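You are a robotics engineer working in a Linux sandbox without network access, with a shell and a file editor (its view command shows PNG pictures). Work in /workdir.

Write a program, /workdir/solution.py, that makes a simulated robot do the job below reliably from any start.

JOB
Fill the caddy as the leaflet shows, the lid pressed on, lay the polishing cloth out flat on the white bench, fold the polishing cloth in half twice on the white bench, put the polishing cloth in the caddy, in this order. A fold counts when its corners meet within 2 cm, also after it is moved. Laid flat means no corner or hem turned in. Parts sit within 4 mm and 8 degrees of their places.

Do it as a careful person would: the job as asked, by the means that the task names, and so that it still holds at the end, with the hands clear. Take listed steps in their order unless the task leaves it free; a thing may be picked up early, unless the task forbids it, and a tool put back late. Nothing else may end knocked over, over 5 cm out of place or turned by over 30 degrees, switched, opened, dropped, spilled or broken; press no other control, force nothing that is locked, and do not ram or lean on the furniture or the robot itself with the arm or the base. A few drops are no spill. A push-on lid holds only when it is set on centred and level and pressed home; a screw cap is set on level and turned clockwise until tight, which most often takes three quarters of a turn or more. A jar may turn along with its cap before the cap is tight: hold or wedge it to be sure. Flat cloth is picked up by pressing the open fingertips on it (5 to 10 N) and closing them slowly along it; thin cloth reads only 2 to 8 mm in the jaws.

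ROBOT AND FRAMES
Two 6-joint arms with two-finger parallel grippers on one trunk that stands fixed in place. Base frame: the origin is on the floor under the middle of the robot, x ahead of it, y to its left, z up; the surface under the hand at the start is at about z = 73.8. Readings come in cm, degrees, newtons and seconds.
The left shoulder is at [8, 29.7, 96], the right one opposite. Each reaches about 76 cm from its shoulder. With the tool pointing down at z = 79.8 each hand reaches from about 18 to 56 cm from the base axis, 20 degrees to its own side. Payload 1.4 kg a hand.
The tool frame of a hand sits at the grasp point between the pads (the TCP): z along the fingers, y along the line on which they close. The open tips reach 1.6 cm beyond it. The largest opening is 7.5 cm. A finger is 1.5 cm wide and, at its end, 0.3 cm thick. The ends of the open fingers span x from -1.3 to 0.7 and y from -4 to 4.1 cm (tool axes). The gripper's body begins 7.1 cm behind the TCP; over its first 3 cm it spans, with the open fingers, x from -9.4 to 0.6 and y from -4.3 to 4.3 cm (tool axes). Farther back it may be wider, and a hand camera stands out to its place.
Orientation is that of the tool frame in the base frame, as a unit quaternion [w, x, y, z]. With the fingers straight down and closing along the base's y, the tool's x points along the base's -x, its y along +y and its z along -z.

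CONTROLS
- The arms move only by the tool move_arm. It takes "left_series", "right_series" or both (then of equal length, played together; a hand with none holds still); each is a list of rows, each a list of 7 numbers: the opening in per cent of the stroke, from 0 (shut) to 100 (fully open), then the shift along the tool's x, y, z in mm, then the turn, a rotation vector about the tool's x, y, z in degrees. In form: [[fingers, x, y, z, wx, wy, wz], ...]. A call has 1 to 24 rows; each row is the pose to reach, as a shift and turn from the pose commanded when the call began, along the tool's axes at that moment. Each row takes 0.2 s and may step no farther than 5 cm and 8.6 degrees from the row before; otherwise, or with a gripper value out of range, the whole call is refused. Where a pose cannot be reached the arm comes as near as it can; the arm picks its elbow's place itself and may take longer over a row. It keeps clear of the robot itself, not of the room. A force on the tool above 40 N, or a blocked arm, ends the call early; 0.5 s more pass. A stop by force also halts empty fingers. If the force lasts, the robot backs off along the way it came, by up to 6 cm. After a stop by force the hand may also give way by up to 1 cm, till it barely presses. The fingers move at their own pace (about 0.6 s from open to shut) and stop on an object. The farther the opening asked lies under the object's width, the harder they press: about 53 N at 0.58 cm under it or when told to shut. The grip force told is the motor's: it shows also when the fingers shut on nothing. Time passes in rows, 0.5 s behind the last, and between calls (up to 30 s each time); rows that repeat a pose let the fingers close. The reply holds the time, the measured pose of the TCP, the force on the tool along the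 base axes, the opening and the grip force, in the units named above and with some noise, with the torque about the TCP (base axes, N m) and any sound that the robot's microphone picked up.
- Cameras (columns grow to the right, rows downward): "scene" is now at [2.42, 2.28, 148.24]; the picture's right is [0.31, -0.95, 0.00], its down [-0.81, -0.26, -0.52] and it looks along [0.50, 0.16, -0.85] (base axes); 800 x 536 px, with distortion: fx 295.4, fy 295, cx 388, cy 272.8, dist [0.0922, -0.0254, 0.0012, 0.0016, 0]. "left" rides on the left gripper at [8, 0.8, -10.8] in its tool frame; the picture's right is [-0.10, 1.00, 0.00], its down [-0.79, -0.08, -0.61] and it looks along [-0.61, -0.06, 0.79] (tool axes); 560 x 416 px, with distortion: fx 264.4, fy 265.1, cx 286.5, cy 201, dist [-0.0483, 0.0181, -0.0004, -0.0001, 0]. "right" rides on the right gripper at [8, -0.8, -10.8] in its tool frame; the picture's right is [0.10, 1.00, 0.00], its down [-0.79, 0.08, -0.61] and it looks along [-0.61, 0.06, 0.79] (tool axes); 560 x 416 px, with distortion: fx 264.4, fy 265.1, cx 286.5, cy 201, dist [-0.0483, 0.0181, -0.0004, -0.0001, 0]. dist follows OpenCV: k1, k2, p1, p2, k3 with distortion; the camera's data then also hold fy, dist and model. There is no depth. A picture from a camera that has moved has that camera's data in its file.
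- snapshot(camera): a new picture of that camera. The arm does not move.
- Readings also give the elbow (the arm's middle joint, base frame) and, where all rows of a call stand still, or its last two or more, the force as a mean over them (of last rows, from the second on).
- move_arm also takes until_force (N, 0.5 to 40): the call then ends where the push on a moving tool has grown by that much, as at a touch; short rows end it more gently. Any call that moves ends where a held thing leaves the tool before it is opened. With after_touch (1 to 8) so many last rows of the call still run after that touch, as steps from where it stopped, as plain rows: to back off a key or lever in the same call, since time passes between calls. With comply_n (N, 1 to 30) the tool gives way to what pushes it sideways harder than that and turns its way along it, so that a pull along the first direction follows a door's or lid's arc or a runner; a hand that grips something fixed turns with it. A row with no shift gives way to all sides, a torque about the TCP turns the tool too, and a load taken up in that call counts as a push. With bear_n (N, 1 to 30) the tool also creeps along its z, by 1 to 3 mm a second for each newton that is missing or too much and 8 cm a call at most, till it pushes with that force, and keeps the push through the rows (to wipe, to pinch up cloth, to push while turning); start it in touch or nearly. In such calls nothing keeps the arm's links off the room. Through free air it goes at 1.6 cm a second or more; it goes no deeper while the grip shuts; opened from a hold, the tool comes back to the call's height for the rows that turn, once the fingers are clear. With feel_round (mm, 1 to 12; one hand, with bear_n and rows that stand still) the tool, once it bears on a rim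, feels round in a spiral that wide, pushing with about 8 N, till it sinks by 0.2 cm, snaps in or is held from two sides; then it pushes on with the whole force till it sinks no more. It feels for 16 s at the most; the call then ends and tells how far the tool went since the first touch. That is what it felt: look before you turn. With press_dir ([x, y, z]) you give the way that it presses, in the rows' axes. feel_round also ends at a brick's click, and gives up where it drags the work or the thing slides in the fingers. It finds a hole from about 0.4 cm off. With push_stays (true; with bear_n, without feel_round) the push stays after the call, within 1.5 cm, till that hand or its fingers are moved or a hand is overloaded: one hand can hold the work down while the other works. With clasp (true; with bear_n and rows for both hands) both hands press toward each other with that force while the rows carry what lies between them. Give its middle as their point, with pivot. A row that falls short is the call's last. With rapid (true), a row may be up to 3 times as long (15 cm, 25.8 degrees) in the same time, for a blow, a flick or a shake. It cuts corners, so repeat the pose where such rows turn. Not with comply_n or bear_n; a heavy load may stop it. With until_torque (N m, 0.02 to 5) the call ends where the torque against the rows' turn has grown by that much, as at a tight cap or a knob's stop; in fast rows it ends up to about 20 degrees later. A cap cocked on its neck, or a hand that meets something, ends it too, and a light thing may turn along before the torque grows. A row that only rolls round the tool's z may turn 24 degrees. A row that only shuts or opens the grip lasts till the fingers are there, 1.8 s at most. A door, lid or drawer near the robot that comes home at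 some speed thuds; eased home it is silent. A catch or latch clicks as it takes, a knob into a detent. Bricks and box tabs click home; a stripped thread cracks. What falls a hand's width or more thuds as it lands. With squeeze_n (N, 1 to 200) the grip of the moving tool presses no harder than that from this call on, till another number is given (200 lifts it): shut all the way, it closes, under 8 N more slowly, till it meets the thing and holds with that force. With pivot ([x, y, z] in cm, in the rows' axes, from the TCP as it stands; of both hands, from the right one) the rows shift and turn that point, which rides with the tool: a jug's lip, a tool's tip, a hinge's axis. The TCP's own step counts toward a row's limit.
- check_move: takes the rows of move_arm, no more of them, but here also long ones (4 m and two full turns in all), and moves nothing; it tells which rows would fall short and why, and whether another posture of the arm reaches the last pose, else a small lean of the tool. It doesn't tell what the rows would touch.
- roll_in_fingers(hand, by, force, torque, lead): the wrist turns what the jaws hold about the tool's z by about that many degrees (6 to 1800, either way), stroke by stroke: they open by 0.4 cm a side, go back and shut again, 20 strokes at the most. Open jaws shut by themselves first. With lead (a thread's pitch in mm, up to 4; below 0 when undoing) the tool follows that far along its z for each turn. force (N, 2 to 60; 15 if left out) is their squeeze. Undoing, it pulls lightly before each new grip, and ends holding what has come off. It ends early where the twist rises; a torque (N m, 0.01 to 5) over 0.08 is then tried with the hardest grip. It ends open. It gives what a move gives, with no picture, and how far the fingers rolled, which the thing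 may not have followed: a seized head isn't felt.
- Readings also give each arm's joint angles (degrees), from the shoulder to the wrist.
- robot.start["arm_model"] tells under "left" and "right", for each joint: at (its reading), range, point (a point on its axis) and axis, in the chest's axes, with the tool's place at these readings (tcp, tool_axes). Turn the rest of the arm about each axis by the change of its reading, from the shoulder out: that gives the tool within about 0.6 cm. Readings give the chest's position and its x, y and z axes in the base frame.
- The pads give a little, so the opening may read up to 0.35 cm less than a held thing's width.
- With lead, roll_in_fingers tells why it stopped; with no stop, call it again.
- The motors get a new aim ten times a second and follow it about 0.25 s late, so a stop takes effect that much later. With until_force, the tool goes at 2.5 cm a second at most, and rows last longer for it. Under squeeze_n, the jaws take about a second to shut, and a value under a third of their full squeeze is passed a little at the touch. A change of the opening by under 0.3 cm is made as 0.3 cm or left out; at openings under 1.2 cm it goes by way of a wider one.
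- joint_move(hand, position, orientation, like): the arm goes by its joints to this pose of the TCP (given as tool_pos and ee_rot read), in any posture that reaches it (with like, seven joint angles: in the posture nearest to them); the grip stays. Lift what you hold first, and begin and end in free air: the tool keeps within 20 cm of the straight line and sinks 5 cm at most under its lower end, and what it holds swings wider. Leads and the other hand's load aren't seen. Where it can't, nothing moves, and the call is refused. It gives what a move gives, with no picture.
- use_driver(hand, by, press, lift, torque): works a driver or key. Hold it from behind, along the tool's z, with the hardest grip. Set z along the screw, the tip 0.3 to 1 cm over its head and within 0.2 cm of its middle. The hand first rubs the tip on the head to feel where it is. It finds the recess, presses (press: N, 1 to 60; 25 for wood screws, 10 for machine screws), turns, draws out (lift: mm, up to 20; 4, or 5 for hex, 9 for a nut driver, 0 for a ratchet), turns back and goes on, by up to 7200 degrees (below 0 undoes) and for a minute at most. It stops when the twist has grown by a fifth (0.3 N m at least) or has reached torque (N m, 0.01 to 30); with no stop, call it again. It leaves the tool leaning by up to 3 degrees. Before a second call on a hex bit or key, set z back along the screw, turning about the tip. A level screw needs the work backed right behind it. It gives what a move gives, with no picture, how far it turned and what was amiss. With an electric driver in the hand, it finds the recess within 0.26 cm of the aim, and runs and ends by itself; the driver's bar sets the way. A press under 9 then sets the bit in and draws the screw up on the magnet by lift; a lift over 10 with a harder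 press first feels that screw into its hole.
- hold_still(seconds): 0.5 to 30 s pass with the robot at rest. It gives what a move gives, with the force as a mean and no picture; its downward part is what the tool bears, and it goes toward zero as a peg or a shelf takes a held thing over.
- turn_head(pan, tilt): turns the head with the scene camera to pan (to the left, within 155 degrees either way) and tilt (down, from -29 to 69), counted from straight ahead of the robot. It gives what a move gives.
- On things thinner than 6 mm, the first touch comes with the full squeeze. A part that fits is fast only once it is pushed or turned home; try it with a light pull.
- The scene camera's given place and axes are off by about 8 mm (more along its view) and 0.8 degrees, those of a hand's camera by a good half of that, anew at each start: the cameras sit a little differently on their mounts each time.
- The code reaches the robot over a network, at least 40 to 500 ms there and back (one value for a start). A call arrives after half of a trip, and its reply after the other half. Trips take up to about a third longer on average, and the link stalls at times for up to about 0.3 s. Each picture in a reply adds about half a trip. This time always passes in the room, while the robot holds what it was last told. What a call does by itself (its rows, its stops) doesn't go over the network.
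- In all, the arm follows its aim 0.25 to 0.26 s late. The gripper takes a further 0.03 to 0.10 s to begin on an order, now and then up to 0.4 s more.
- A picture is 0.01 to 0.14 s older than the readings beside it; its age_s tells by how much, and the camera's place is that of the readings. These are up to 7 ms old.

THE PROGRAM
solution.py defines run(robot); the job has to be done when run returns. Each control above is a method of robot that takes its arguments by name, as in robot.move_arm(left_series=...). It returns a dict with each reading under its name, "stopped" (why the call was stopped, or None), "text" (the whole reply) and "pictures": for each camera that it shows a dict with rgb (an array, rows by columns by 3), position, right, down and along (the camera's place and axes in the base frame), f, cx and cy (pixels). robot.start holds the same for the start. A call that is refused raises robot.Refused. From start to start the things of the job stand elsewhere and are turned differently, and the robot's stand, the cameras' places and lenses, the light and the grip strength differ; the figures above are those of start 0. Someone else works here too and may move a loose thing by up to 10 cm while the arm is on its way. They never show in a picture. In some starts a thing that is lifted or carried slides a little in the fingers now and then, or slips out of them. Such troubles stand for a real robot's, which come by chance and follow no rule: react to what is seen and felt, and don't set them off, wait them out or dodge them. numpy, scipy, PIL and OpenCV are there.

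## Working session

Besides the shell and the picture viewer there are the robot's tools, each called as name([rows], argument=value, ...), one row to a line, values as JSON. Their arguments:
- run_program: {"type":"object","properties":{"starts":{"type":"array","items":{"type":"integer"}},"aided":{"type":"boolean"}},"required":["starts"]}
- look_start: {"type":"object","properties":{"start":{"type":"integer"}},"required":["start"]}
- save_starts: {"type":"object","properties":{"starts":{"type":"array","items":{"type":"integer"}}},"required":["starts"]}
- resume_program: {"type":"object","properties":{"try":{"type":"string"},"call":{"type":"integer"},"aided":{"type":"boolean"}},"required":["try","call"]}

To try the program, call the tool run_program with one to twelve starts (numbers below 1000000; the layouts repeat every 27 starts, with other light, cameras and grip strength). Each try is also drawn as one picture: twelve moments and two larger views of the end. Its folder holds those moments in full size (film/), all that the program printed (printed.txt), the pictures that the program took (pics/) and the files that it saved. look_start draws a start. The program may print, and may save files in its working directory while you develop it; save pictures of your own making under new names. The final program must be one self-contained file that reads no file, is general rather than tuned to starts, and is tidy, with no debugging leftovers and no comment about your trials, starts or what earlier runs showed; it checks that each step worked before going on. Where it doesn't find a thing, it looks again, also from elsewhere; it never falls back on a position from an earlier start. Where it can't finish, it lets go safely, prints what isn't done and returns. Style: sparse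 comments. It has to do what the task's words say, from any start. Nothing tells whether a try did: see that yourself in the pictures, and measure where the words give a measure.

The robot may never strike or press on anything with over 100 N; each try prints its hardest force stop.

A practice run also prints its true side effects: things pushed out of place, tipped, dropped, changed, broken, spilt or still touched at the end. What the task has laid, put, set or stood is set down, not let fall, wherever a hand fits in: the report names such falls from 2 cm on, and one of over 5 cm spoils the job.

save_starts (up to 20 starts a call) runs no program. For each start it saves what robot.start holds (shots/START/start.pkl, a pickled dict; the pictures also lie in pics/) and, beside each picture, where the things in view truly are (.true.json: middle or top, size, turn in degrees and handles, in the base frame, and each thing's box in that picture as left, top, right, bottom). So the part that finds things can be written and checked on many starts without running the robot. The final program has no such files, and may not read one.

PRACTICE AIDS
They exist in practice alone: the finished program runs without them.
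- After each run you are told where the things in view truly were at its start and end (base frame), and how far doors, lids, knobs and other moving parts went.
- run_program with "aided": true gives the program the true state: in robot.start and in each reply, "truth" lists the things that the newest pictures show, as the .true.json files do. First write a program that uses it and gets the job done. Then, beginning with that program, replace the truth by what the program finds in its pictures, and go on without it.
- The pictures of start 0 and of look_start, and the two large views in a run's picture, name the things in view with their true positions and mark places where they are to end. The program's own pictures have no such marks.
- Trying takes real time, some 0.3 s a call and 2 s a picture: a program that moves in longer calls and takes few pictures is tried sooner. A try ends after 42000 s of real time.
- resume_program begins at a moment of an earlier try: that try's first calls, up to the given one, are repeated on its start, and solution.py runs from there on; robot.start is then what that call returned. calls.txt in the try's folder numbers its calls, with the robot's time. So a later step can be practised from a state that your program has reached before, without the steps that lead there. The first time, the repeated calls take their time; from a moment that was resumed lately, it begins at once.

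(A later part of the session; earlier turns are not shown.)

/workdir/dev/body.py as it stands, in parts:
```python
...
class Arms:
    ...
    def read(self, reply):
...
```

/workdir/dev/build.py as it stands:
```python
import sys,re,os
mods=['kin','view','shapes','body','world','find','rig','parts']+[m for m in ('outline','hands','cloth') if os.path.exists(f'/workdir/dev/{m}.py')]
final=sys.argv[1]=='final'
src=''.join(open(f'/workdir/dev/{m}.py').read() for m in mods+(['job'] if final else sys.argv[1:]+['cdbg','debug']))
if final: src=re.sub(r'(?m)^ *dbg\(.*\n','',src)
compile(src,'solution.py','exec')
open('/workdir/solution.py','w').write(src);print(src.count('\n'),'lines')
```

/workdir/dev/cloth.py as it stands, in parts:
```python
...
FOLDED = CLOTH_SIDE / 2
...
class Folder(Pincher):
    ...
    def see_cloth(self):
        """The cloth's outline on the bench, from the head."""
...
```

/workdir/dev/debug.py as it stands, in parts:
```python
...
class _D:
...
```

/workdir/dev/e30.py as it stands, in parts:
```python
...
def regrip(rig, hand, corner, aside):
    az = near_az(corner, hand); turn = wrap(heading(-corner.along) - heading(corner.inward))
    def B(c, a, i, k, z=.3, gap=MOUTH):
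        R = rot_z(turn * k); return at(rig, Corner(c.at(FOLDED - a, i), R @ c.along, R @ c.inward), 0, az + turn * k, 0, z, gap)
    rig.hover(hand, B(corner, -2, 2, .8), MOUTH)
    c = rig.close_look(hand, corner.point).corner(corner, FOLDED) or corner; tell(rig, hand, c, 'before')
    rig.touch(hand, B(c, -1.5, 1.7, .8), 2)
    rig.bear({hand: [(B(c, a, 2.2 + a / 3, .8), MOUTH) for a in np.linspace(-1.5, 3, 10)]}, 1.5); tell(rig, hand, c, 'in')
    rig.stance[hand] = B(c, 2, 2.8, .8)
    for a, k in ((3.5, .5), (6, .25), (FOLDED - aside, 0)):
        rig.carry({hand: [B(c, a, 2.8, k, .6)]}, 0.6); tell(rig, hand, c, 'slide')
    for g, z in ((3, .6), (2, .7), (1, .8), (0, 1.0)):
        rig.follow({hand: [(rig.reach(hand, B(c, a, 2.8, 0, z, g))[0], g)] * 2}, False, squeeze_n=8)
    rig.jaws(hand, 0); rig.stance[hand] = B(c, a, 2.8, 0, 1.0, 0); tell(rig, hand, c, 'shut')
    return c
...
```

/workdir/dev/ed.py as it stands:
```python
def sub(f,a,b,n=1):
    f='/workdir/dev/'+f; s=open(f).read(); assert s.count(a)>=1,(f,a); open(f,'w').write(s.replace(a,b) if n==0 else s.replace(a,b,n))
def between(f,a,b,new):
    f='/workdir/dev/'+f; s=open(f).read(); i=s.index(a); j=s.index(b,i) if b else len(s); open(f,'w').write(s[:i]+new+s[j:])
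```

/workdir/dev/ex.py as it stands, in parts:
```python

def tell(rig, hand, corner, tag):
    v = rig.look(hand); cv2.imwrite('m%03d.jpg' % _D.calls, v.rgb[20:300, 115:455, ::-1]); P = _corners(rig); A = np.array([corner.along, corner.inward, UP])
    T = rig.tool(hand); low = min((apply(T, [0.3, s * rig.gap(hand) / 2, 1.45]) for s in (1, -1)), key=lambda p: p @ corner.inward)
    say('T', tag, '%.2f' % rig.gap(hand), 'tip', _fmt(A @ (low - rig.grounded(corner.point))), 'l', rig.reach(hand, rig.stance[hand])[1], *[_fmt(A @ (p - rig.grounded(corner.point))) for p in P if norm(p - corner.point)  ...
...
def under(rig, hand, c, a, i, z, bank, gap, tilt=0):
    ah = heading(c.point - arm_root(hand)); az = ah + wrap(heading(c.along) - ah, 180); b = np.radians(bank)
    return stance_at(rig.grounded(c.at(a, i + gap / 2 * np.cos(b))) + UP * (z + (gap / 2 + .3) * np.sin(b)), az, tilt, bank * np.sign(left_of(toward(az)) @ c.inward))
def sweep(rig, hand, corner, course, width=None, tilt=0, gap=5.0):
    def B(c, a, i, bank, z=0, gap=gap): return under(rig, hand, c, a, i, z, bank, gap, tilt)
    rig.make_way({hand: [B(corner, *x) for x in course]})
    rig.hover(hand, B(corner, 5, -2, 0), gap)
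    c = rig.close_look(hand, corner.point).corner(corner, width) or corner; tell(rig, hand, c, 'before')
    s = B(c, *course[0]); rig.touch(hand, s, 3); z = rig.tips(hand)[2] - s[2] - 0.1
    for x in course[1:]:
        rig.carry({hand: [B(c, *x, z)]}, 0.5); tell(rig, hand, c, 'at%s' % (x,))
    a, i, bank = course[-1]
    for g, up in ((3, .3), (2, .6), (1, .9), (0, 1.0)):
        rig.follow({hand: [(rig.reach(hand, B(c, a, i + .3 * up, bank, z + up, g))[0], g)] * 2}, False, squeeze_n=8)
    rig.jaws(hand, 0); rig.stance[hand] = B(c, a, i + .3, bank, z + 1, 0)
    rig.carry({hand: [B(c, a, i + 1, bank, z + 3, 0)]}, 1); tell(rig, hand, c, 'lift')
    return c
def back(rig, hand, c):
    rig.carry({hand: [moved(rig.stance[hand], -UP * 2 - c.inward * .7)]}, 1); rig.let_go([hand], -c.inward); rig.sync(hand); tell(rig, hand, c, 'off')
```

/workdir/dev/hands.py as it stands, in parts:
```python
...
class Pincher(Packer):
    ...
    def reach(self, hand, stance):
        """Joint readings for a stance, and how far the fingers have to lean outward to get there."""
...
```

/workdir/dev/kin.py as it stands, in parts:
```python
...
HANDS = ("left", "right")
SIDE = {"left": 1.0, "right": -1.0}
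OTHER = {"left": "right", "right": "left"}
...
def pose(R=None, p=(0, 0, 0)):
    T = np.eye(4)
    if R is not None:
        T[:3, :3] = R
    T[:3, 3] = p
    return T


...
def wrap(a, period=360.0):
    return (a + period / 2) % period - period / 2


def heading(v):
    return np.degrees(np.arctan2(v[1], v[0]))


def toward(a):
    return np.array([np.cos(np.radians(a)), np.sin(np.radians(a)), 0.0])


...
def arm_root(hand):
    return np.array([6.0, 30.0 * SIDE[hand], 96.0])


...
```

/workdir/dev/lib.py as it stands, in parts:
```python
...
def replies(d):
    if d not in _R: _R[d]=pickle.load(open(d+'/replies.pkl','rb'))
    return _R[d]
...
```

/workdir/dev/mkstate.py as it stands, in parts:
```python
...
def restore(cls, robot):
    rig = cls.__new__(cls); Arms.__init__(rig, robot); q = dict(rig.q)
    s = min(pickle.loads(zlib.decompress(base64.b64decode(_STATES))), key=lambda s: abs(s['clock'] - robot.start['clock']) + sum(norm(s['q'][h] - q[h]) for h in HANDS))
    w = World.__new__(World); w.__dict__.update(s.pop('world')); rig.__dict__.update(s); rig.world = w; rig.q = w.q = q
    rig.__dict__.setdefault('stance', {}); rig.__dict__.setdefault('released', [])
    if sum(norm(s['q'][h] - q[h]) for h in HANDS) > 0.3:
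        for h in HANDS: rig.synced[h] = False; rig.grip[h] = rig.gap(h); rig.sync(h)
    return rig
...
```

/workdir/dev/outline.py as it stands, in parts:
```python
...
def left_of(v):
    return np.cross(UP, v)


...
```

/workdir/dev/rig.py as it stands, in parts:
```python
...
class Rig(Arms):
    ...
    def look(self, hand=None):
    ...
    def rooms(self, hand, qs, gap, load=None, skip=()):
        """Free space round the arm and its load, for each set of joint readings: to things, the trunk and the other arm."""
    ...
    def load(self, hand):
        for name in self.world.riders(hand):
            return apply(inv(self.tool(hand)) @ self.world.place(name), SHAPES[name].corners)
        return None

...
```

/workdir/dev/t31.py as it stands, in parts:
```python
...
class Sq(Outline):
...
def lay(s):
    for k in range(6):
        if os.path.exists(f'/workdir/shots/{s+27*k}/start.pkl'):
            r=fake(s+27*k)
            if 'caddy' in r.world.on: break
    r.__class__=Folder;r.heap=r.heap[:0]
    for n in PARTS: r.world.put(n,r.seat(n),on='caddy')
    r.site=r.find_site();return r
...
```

```bash
cd /workdir/dev && ./ll 170 6 0.85
```

```text
3 444s CLOTH 0 area 0.99 flaw 0.35 [-0.3 -0.5  0.  -0.4] 1.10 0.30 open 0.97 [0.8 0.1 0.3 1.6] 
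6 451s T before 5.00 tip [5.0 -2.1 5.6] l 0 [-0.1 0.1 0.3] 
11 459s T at(11, 0.4, 12) 5.00 tip [12.2 0.1 0.4] l 0 [-0.1 0.1 0.3] 
13 462s T at(7, 1.0, 25) 5.00 tip [7.7 1.2 0.5] l 0 [0.0 0.1 0.3] 
15 464s T at(3.5, 1.6, 42) 5.00 tip [4.3 1.7 0.6] l 0 [0.0 0.2 0.1] 
22 472s T lift 0.20 tip [3.5 2.5 3.0] l 0 [0.1 0.8 3.0] 
26 478s T off 4.00 tip [3.5 -2.0 8.2] l 0 [-0.2 0.2 0.3] 
28 482s CLOTH 0 area 0.98 flaw 0.68 [-0.9 -0.3  0.1 -0.5] 1.10 0.30 open 0.96 [0.9 0.1 0.3 1.6] 
32 490s T before 5.00 tip [4.3 -1.6 5.5] l 0 [-0.4 0.5 0.1] 
38 500s T at(11, 0.5, 25) 5.00 tip [11.8 0.2 0.1] l 0 [-0.4 0.5 0.1] 
40 502s T at(7, 1.2, 32) 5.00 tip [8.2 0.9 0.1] l 0 [-0.4 0.6 0.1] 
42 505s T at(3.5, 1.7, 45) 4.98 tip [4.8 1.4 0.2] l 0 [-0.7 0.8 0.4] 
49 513s T lift 0.20 tip [3.4 2.6 2.9] l 0 [-0.7 1.4 3.5] 
53 518s T off 4.00 tip [3.7 -1.7 8.0] l 0 [-0.8 0.5 0.1] 
55 522s CLOTH 0 area 0.99 flaw 0.43 [-0.6 -0.1  0.  -0.4] 1.10 0.30 open 0.97 [0.8 0.1 0.3 1.6] 
60 532s T before 5.00 tip [5.9 -1.6 6.1] l 18 [1.4 0.3 0.1] 
66 541s T at(11, 0.5, 18) 5.00 tip [12.2 -0.0 0.8] l 2 [1.4 0.3 0.1] 
68 544s T at(7, 1.0, 27) 5.00 tip [6.6 1.2 1.0] l 9 [-1.2 2.2 0.1] 
70 547s T at(3.5, 1.4, 35) 5.00 tip [2.6 1.8 1.3] l 17 [-1.9 2.7 0.1] 
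77 555s T lift 0.00 tip [3.3 2.2 3.5] l 16 [-1.7 2.4 0.2] 
81 560s T off 4.00 tip [3.8 -2.2 7.4] l 25 [-1.7 2.4 0.2] 
```

View /workdir/v/a.png

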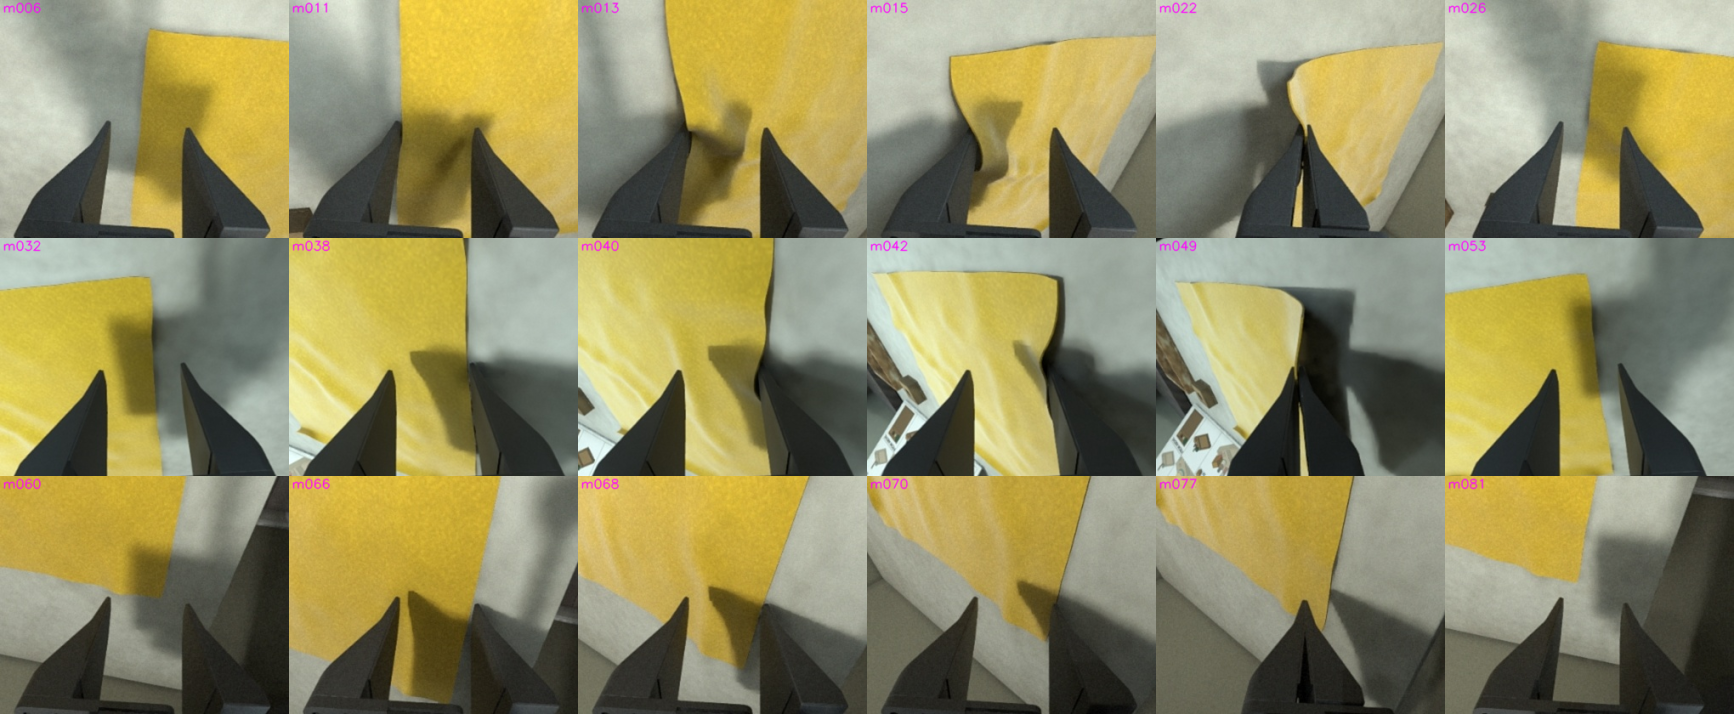

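```bash
cd /workdir/dev && cat > e32.py <<'E'

def run(robot):
    rig = restore(Folder, robot); S = rig.site
    for hand, hem, end, course in (
            ('left', S[:3, 1], -S[:3, 0], [(16.5, -.6, 25), (12, .6, 25), (8, 1.2, 32), (4.5, 1.8, 45)]),
            ('right', -S[:3, 1], -S[:3, 0], [(16.5, -.6, 20), (12, .6, 20), (8, 1.4, 30), (4.5, 2.2, 45)]),
            ('left', S[:3, 1], -S[:3, 0], [(15, -1, 15), (11, .6, 15), (7.5, 1.3, 30), (4, 2.0, 50)])):
        corner = max(rig.see_cloth().hem(hem), key=lambda c: c.point @ end)
        back(rig, hand, sweep(rig, hand, corner, course, FOLDED))
E
python build.py state ex e32
```

```text
2930 lines
```

resume_program(try="080_start62", call=283, aided=true)

```text
start 62: the program ran to its end; ended at 641 s after 81 calls; force stops 0; side effects: none; picture: runs/099_start62/film.png
truly, at the start (base frame, cm): caddy middle [43.3, -35.8, 74.8], turned 95.0 degrees; beeswax tin middle [40.4, -9.2, 75.5], turned -154.0 degrees; round wax brush middle [62.6, -11.0, 78.8], turned -18.0 degrees; small oil flask middle [43.5, -20.6, 77.4], turned 171.0 degrees; cork block middle [62.1, 7.3, 75.7], turned 7.0 degrees; tin lid middle [54.2, 1.4, 73.8], turned 74.0 degrees; polishing cloth middle [45.7, 29.8, 75.3], its own corners [[49.3, 26.7, 73.4], [53.8, 34.4, 76.4], [46.0, 34.9, 74.5], [32.7, 26.7, 73.4]], 24% lying open; white bench top [60.1, -1.3, 73.3], turned -88.0 degrees; caddy top [47.2, -35.4, 73.9], turned 95.0 degrees; brush stand middle [53.6, -14.5, 74.5], turned -88.0 degrees
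truly, at the end (base frame, cm): caddy middle [43.3, -35.8, 74.8], turned 95.0 degrees; beeswax tin middle [33.1, -43.9, 76.1], turned 151.0 degrees; round wax brush middle [32.6, -38.7, 79.4], turned -82.0 degrees; small oil flask middle [32.3, -34.3, 78.0], turned -144.0 degrees; cork block middle [31.7, -28.9, 76.3], turned -84.0 degrees; tin lid middle [33.1, -43.9, 78.0], turned 10.0 degrees; polishing cloth middle [39.5, 7.0, 73.7], its own corners [[33.2, 22.3, 73.8], [32.5, 20.9, 73.7], [33.0, -8.0, 73.8], [32.5, -6.8, 73.4]], 49% lying open; white bench top [60.1, -1.3, 73.3], turned -88.0 degrees; caddy top [47.2, -35.4, 73.9], turned 95.0 degrees; brush stand middle [53.6, -14.5, 74.5], turned -88.0 degrees
F51 F50 F50 real 232s
```

```bash
cd /workdir/dev && ./ll 150 6 0.85 | sed 's/ all.*//'
```

```text
3 526s CLOTH 1 area 0.51 flaw 0.55 [ 0.4  0.2 -0.4  0.5] 0.80 0.40 open 0.51 [0.2 0.5 0.5 0.1] MEET [1.5 1.3]
7 535s T before 4.96 tip [4.4 -2.2 5.6] l 0 [-0.3 0.0 0.2] [-0.1 1.5 0.5] MEET [1.5 1.3]
13 544s T at(12, 0.6, 25) 4.96 tip [13.2 0.4 0.1] l 0 [-0.3 0.0 0.2] [-0.1 1.5 0.5] MEET [1.5 1.3]
15 547s T at(8, 1.2, 32) 4.96 tip [9.3 1.1 0.1] l 0 [-0.3 0.0 0.2] [-0.1 1.6 0.5] MEET [1.6 1.3]
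17 550s T at(4.5, 1.8, 45) 4.96 tip [5.2 1.8 0.1] l 0 [-0.6 0.3 0.2] [-0.2 1.7 0.6] MEET [1.6 1.3]
24 557s T lift 0.34 tip [4.5 2.9 2.7] l 0 [0.8 -0.2 1.4] [0.6 1.1 1.0] MEET [1.4 1.3]
28 562s T off 4.04 tip [4.5 -1.6 7.8] l 0 [-0.3 -0.2 0.5] [-0.9 1.4 0.4] MEET [1.6 1.3]
30 566s CLOTH 1 area 0.50 flaw 1.04 [ 0.2  0.1 -0.1  0.5] 1.60 0.40 open 0.50 [0.5 0.4 0.5 0.1] MEET [1.6 1.3]
33 572s T before 5.00 tip [5.3 -2.1 6.1] l 0 [0.3 0.1 0.5] [-0.1 1.3 0.1] MEET [1.6 1.3]
39 581s T at(12, 0.6, 20) 5.00 tip [13.2 0.3 0.5] l 0 [0.3 0.1 0.5] [-0.1 1.3 0.1] MEET [1.6 1.3]
41 584s T at(8, 1.4, 30) 5.00 tip [8.9 1.3 0.5] l 0 [0.4 0.1 0.5] [-0.1 1.3 0.1] MEET [1.6 1.4]
43 586s T at(4.5, 2.2, 45) 5.00 tip [5.4 2.1 0.6] l 0 [0.2 0.3 0.7] [-0.0 1.4 0.1] MEET [1.6 1.3]
50 594s T lift 0.28 tip [4.3 3.1 3.1] l 0 [0.3 1.0 3.9] [0.5 1.4 1.6] MEET [1.5 2.3]
54 600s T off 3.98 tip [4.4 -1.3 8.2] l 0 [0.0 0.1 0.7] [-0.4 1.4 0.1] MEET [1.5 1.5]
56 604s CLOTH 1 area 0.50 flaw 1.05 [0.1 0.  0.  0.5] 1.60 0.40 open 0.50 [0.5 0.4 0.7 0.1] MEET [1.5 1.5]
60 613s T before 5.04 tip [4.6 -1.5 5.7] l 0 [-0.4 0.3 0.5] [-0.9 1.7 0.4] MEET [1.5 1.5]
66 622s T at(11, 0.6, 15) 5.04 tip [11.4 0.5 0.1] l 0 [-0.4 0.3 0.5] [-0.9 1.7 0.4] MEET [1.5 1.4]
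68 625s T at(7.5, 1.3, 30) 5.04 tip [7.9 1.3 0.1] l 0 [-0.8 0.4 0.6] [-1.2 1.8 0.4] MEET [1.5 1.4]
70 627s T at(4, 2.0, 50) 5.04 tip [4.1 2.0 0.2] l 0 [-1.0 0.5 0.3] [-1.2 1.9 0.4] MEET [1.4 1.4]
77 634s T lift 0.32 tip [4.1 3.0 2.9] l 0 [0.1 0.1 1.7] [-0.1 1.3 0.7] MEET [1.6 1.4]
81 640s T off 4.02 tip [4.2 -1.4 8.1] l 0 [-0.9 0.2 0.5] [-1.5 1.6 0.4] MEET [1.6 1.4]
```

View /workdir/v/a.png

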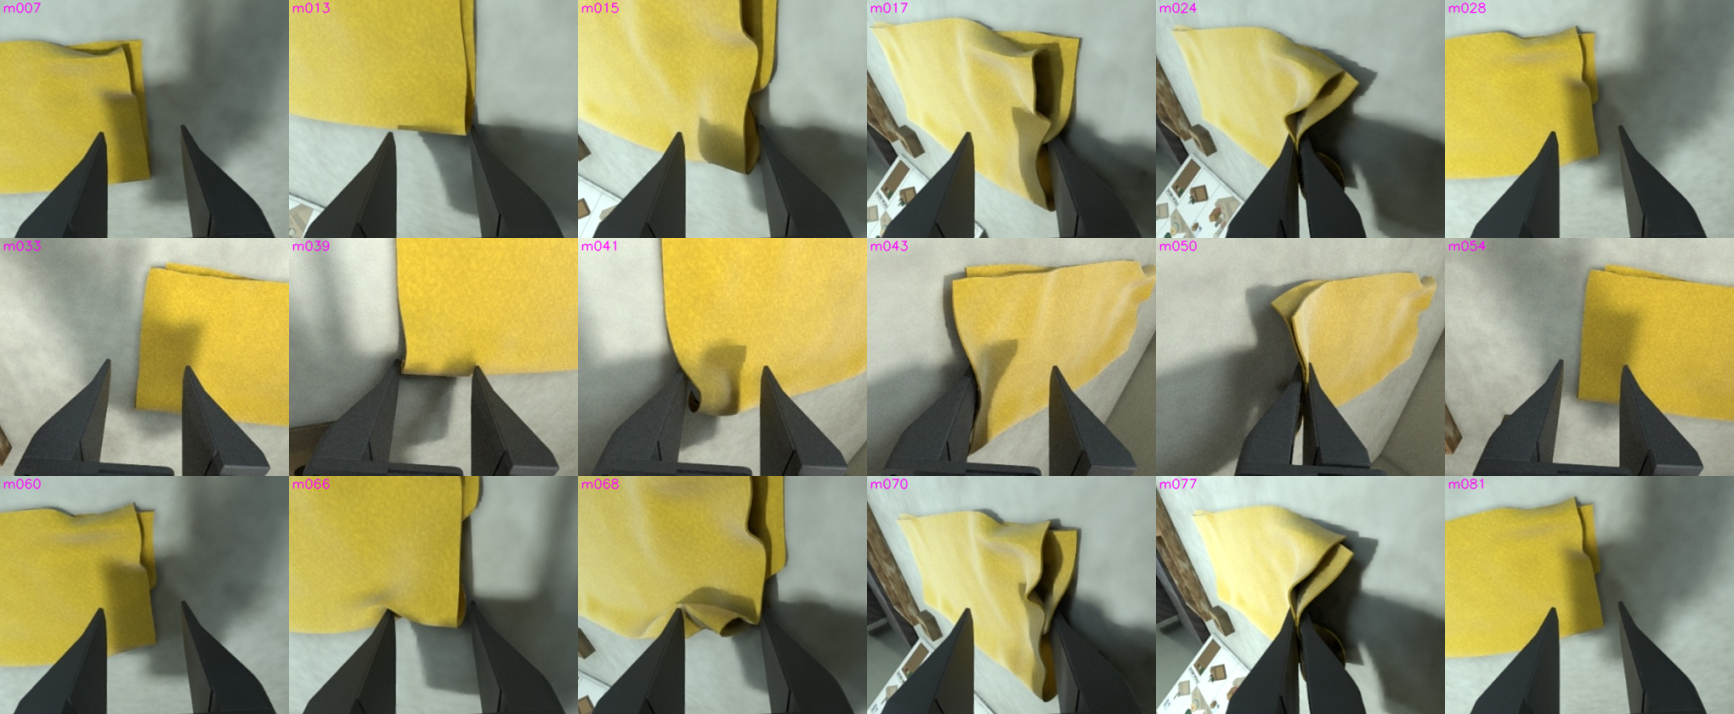

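```bash
cd /workdir/dev && cat > t33.py <<'E'
exec(open('t31.py').read().split('for s in map')[0]);exec(open('ex.py').read())
for s in map(int,sys.argv[1:]):
    r=lay(s);S=r.site;out='%2d %s %3d'%(s,S[:2,3].astype(int),heading(S[:3,0]))
    for sh in (0,3,6,9):
      o=Sq(S@pose(p=[sh,0,0]),[14.85,14.85]);out+=' |'
      for hand in HANDS:
        c=max(o.hem(-S[:3,0]),key=lambda c:c.point@S[:3,1]*SIDE[hand]);res=''
        for a,i,b in ((13,-1,25),(3.3,1.3,30),(3.3,1.6,40),(3.3,1.6,50)):
            st=under(r,hand,c,a,i,0,b,4.5)
            az=heading(c.along);ah=heading(c.point-arm_root(hand));st[3]=ah+wrap(az-ah);st[5]=b*np.sign(left_of(toward(az))@c.inward)
            q,l=r.reach(hand,st);ro=r.rooms(hand,[q],4.5,skip=[OTHER[hand],'cloth'])[0]
            res+='R' if abs(q[5])>114 or abs(st[3]-ah)>118 else 'L' if l>3 else 'o' if ro[1]<0.2 else 't' if ro[0]<.2 else '.'
        out+=' '+res
    print(out)
E
python t33.py $(seq 0 26)
```

```text
 0 [42 30] -10 | RRRR LLLL | RRRR LLLL | RRRR LLLL | RRRR LLLL
 1 [45 16]   5 | ..oL ...o | ...o .... | ...o .... | .... ....
 2 [ 41 -13]  58 | LLLL RRRR | LLLL RRRR | LLLL RRRR | LLLL RRRR
 3 [44  8]  -6 | ..oo ..oo | ...o ...o | ...o .... | .... ....
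 4 [43  7]  -5 | ..oo ..oo | ...o ...o | ...o .... | .... ....
 5 [43  7]  -7 | ..oo ..oo | ...o ...o | ...o .... | .... ....
 6 [43  3] -12 | ..oo ..oo | ...o ...o | .... .... | .... ....
 7 [46 21] -11 | RRRR L..o | ...o L... | .... L... | .... L...
 8 [45  9]  -8 | ..oo ..oo | ...o ...o | .... .... | .... ....
 9 [47  0]  -9 | ...o ...o | .... .... | .... .... | .... ....
10 [44  3] -14 | ...o ..oo | ...o ...o | .... .... | .... ....
11 [44  3] -12 | ...o ..oo | ...o ...o | .... .... | .... ....
12 [46 16]   7 | ...o ...o | ...o .... | .... .... | .... ....
13 [41 23] -10 | RRRR Looo | RRRR L.oo | RRRR L..o | ...o L...
14 [46  8]  -4 | ...o ...o | ...o .... | .... .... | .... ....
15 [43  9]  -9 | ..oL ..oo | ...o ...o | .... .... | .... ....
16 [41 23]  -5 | RRRR Looo | ..LL L.oo | ...L L..o | ...o L...
17 [57 10]  -6 | .... .... | .... L... | .... L... | .... L...
18 [ 47 -21]  54 | LLLL RRRR | LLLL RRRR | LLLL RRRR | LLLL RRRR
19 [41  2]  -6 | o.oo oooo | ..oo ..oo | ...o ...o | .... ....
20 [45  8]   1 | ...o ...o | ...o .... | .... .... | .... ....
21 [44 13]  -7 | ..oL ..oo | ...o ...o | ...o .... | .... ....
22 [42  2]  -8 | o.oo .ooo | ...o ..oo | .... ...o | .... ....
23 [39 17] -23 | RRRR LooL | RRRR Looo | RRRR Looo | RRRR L..o
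24 [43 17] -17 | RRRR Looo | ...o L..o | .... L... | .... L...
25 [45 31] -15 | RRRR LLLL | RRRR LLLL | RRRR LLLL | RRRR LLLL
26 [ 40 -31]  36 | LLLL RRRR | LLLL RRRR | LLLL RRRR | LLLL RRRR
```

```bash
cd /workdir/dev && python - <<'E'
from ed import *
sub('ex.py',"or corner; tell(rig, hand, c, 'before')","or corner; tell(rig, hand, c, 'before %s %d' % (course, tilt), 0)")
sub('ex.py',"def tell(rig, hand, corner, tag):\n    v = rig.look(hand); cv2.imwrite('m%03d.jpg' % _D.calls, v.rgb[20:300, 115:455, ::-1]); P","def tell(rig, hand, corner, tag, pic=1):\n    v = rig.look(hand); pic and cv2.imwrite('m%03d.jpg' % _D.calls, v.rgb[20:300, 115:455, ::-1]); P")
sub('ex.py',"0.5); tell(rig, hand, c, 'at%s' % (x,))","0.4)\n    tell(rig, hand, c, 'in')")
sub('ex.py',"tell(rig, hand, c, 'off')","tell(rig, hand, c, 'off', 0)")
sub('ex.py',"az = ah + wrap(heading(c.along) - ah, 180); b","az = ah + wrap(heading(c.along) - ah, 360 if abs(wrap(heading(c.along) - ah)) < 112 else 180); b")
E
cat > e31.py <<'E'

def run(robot):
    rig = restore(Folder, robot); S = rig.site; X, Y = S[:3, 0], S[:3, 1]
    for hand, hem, end, tilt, course in (
            ('right', -X, -Y, 12, [(9, -.6, 27), (3.3, 1.7, 30)]),
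            ('left', -X, Y, 24, [(9, -.6, 27), (3.3, 1.7, 30)]),
            ('right', -Y, -X, 0, [(3.3, -1, 27), (3.3, 1.7, 30)]),
            ('left', Y, -X, 12, [(6.3, -.6, 27), (3.3, 1.7, 30)]),
            ('right', -X, -Y, 35, [(9, -.6, 27), (3.3, 1.7, 30)]),
            ('left', -X, Y, 12, [(9, -.6, 20), (3.3, 1.7, 30)])):
        corner = max(rig.see_cloth().hem(hem), key=lambda c: c.point @ end)
        back(rig, hand, sweep(rig, hand, corner, course, None, tilt, 4.5))
E
python build.py state ex e31
```

```text
2934 lines
```

resume_program(try="070_start62", call=237, aided=true)

```text
start 62: the program ran to its end; ended at 644 s after 136 calls; force stops 1, the hardest at 42 N; side effects: none; picture: runs/100_start62/film.png
truly, at the start (base frame, cm): caddy middle [43.3, -35.8, 74.8], turned 95.0 degrees; beeswax tin middle [40.4, -9.2, 75.5], turned -154.0 degrees; round wax brush middle [62.6, -11.0, 78.8], turned -18.0 degrees; small oil flask middle [43.5, -20.6, 77.4], turned 171.0 degrees; cork block middle [62.1, 7.3, 75.7], turned 7.0 degrees; tin lid middle [54.2, 1.4, 73.8], turned 74.0 degrees; polishing cloth middle [45.7, 29.8, 75.3], its own corners [[49.3, 26.7, 73.4], [53.8, 34.4, 76.4], [46.0, 34.9, 74.5], [32.7, 26.7, 73.4]], 24% lying open; white bench top [60.1, -1.3, 73.3], turned -88.0 degrees; caddy top [47.2, -35.4, 73.9], turned 95.0 degrees; brush stand middle [53.6, -14.5, 74.5], turned -88.0 degrees
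truly, at the end (base frame, cm): caddy middle [43.3, -35.8, 74.8], turned 95.0 degrees; beeswax tin middle [33.1, -43.9, 76.1], turned 151.0 degrees; round wax brush middle [32.6, -38.7, 79.4], turned -82.0 degrees; small oil flask middle [32.3, -34.3, 78.0], turned -144.0 degrees; cork block middle [31.7, -28.9, 76.3], turned -84.0 degrees; tin lid middle [33.1, -43.9, 78.0], turned 10.0 degrees; polishing cloth middle [45.1, 10.5, 73.5], its own corners [[60.3, 24.7, 74.1], [31.5, 25.8, 73.5], [29.9, -3.4, 73.6], [57.5, -4.0, 74.9]], 97% lying open; white bench top [60.1, -1.3, 73.3], turned -88.0 degrees; caddy top [47.2, -35.4, 73.9], turned 95.0 degrees; brush stand middle [53.6, -14.5, 74.5], turned -88.0 degrees
a99 a99 a98 a97 a97 a99 real 321s
```

```bash
cd /workdir/dev && ./ll 150 6 0.7 | grep -v CLOTH | cut -d' ' -f3-
```

```text
T before [(9, -0.6, 27), (3.3, 1.7, 30)] 12 4.52 tip [3.3 -2.1 5.3] l 0 [0.0 0.2 0.3] 
T in 4.52 tip [4.4 1.5 0.6] l 0 [-0.1 0.5 0.7] 
T lift 0.18 tip [3.6 2.6 3.4] l 0 [0.5 1.8 4.7] 
T off 3.98 tip [3.5 -1.8 8.4] l 0 [-0.1 0.2 0.2] 
T before [(9, -0.6, 27), (3.3, 1.7, 30)] 24 4.54 tip [2.8 -2.3 5.7] l 0 [0.1 -0.8 0.1] 
T in 4.54 tip [3.4 2.1 0.4] l 0 [-1.6 1.9 0.4] 
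T lift 0.00 tip [3.4 3.2 3.6] l 0 [-1.4 0.4 0.1] 
T off 4.00 tip [3.3 -1.5 8.2] l 0 [-1.4 0.4 0.1] 
T before [(3.3, -1, 27), (3.3, 1.7, 30)] 0 4.48 tip [5.2 -1.9 5.9] l 0 [0.0 0.0 0.2] 
T in 4.48 tip [3.2 1.5 0.5] l 0 [0.6 0.4 0.2] 
T lift 0.24 tip [3.1 2.6 3.0] l 0 [0.4 1.9 2.1] 
T off 3.96 tip [3.2 -1.9 8.3] l 0 [0.3 0.3 0.3] 
T before [(6.3, -0.6, 27), (3.3, 1.7, 30)] 12 4.50 tip [3.4 -1.6 5.5] l 0 [-0.6 0.6 0.1] 
T in 4.50 tip [3.9 1.3 0.2] l 0 [-0.4 0.9 0.4] 
T lift 0.20 tip [3.4 2.5 3.0] l 0 [-0.4 2.3 4.0] 
T off 4.00 tip [3.5 -1.8 8.1] l 0 [-0.7 0.8 0.1] 
T before [(9, -0.6, 27), (3.3, 1.7, 30)] 35 4.44 tip [1.1 -0.8 6.1] l 0 [-0.8 0.6 0.3] 
T in 4.44 tip [3.8 1.9 0.8] l 0 [-1.7 1.3 0.1] 
T lift 0.20 tip [3.5 2.8 3.6] l 0 [-1.1 0.9 2.5] 
T off 4.00 tip [3.5 -1.5 8.7] l 0 [-1.5 0.5 0.3] 
T before [(9, -0.6, 20), (3.3, 1.7, 30)] 12 4.52 tip [3.5 -2.3 5.5] l 0 [0.1 -0.4 0.1] 
T in 4.52 tip [5.3 1.0 0.3] l 0 [-0.3 0.0 0.1] 
  ! {'stopped': 'stopped in row 2 (left hand): the force on the tool passed its limit at 42 N (the readings are fr
T lift 0.18 tip [3.3 2.9 3.4] l 0 [0.4 1.7 4.8] 
T off 3.98 tip [3.3 -1.6 8.2] l 0 [-0.2 -0.2 0.2] 
```

View /workdir/v/a.png

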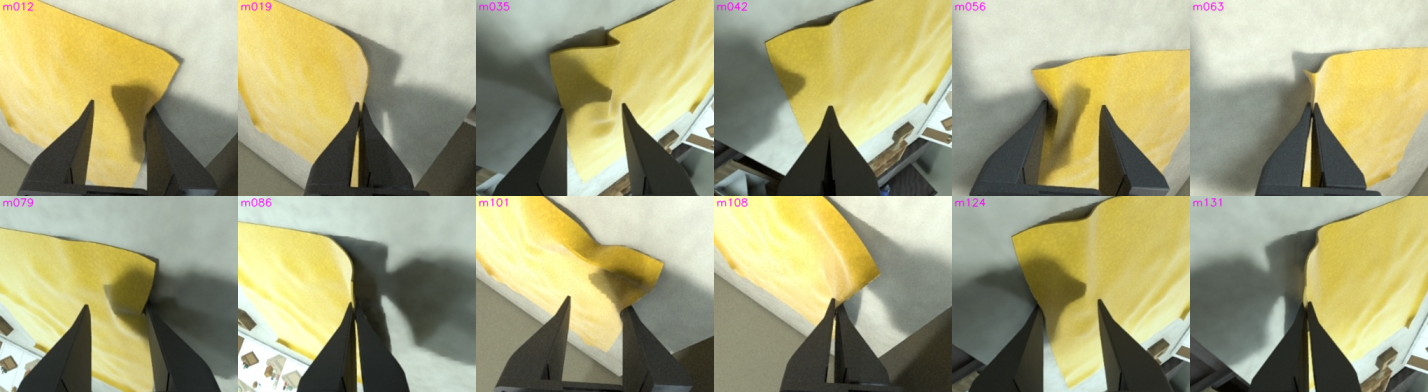

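```bash
cd /workdir/dev && python - <<'E'
import pickle,numpy as np
R=pickle.load(open('/workdir/runs/100_start62/replies.pkl','rb'))
for i,(n,k,r) in enumerate(R):
    if n!='snapshot' and (116<i<130 or 27<i<37 or 6<i<13):
        h='right' if i<20 else 'left'
        print(i,len(k.get(h+'_series',[])),r[h+'_tool_pos'],r[h+'_wrist_force'],r[h+'_joint angles'] if i in(11,34,123) else '',str(r['stopped'])[:0])
E
```

```text
7 7 [31.1, 4.61, 77.08] [-0.7, -1.3, 3.4]  
8 1 [31.09, 4.18, 76.45] [-2.7, -3.8, 2.7]  
9 3 [30.86, 4.1, 75.63] [-0.2, 0.4, 4.2]  
10 2 [30.87, 4.05, 75.59] [-0.1, -1.0, 6.5]  
11 16 [32.94, -0.47, 75.57] [0.1, 3.7, -1.4] [57.7, 35.2, 0.0, 121.2, -2.4, 105.3, -38.1] 
30 8 [30.75, 16.82, 76.56] [0.6, 0.8, 3.8]  
31 1 [30.73, 16.88, 76.32] [0.0, 0.1, 2.4]  
32 3 [31.02, 16.8, 75.29] [-1.1, 2.1, 12.7]  
33 2 [31.01, 16.83, 75.27] [-1.3, 0.2, 2.2]  
34 16 [33.67, 22.1, 75.38] [-2.2, -1.5, 5.3] [15.1, 18.2, 0.0, 161.4, -32.8, 74.4, -73.2] 
36 2 [33.01, 22.08, 75.46] [2.2, -0.5, -6.4]  
119 7 [31.11, 17.28, 76.63] [0.9, 0.0, 2.2]  
120 1 [31.19, 17.21, 76.35] [1.5, 0.8, 2.9]  
121 3 [31.32, 17.21, 75.4] [-0.2, 0.5, 3.5]  
122 2 [31.28, 17.22, 75.36] [-3.0, 1.1, 8.7]  
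123 16 [32.68, 20.86, 75.38] [-7.3, -3.9, 10.1] [24.8, 17.1, 0.0, 159.5, -27.1, 86.1, -66.3] 
125 2 [32.69, 21.09, 75.25] [-0.2, 0.2, 0.7]  
126 2 [32.89, 22.67, 75.63] [2.4, -3.5, -3.2]  
127 2 [32.47, 22.65, 75.58] [1.4, 0.4, -2.6]  
128 2 [31.91, 22.77, 75.27] [-0.4, 1.2, 2.4]  
129 2 [31.91, 22.77, 75.27] [0.1, 1.2, 1.2]  
```

```bash
cd /workdir/dev && cat t30.py | head -20; python t30.py 0 2 13 17 18 23 25 26 2>&1 | tail -3
```

```text
from t6 import *
ims=[]
for s in range(27):
    for k in range(6):
        if os.path.exists(f'/workdir/shots/{s+27*k}/start.pkl'):
            r=fake(s+27*k)
            if 'caddy' in r.world.on: break
    r.__class__=Folder;r.heap=r.heap[:0]
    for n in PARTS:
        if n in r.world.on: r.world.forget(n)
    S=r.find_site();im=np.full((200,260,3),200,np.uint8)
    def px(P): return np.round(np.stack([130-2*P[...,1],190-2*P[...,0]],-1)).astype(np.int32)
    def rect(T,h,c,f=False):
        P=px(apply(T,rectangle([0,0,0],h)))
        cv2.fillPoly(im,[P],c) if f else cv2.polylines(im,[P],True,c)
    rect(r.bench,BENCH_HALF[:2],(255,255,255),True);rect(S,[14.85]*2,(230,200,0),True)
    rect(pose(p=SHELF_AT),[11.75,40.5],(90,90,90),True)
    if 'caddy' in r.world.on:
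        C=r.world.place('caddy');cv2.fillPoly(im,[cv2.convexHull(px(apply(C,SHAPES['caddy'].corners)))],(150,90,40));rect(C@pose(p=TRAY_MIDDLE),[9.8]*2,(210,150,90),True)
    cv2.circle(im,tuple(px(r.world.place('stand')[:3,3]).tolist()),6,(0,0,255),-1)
```

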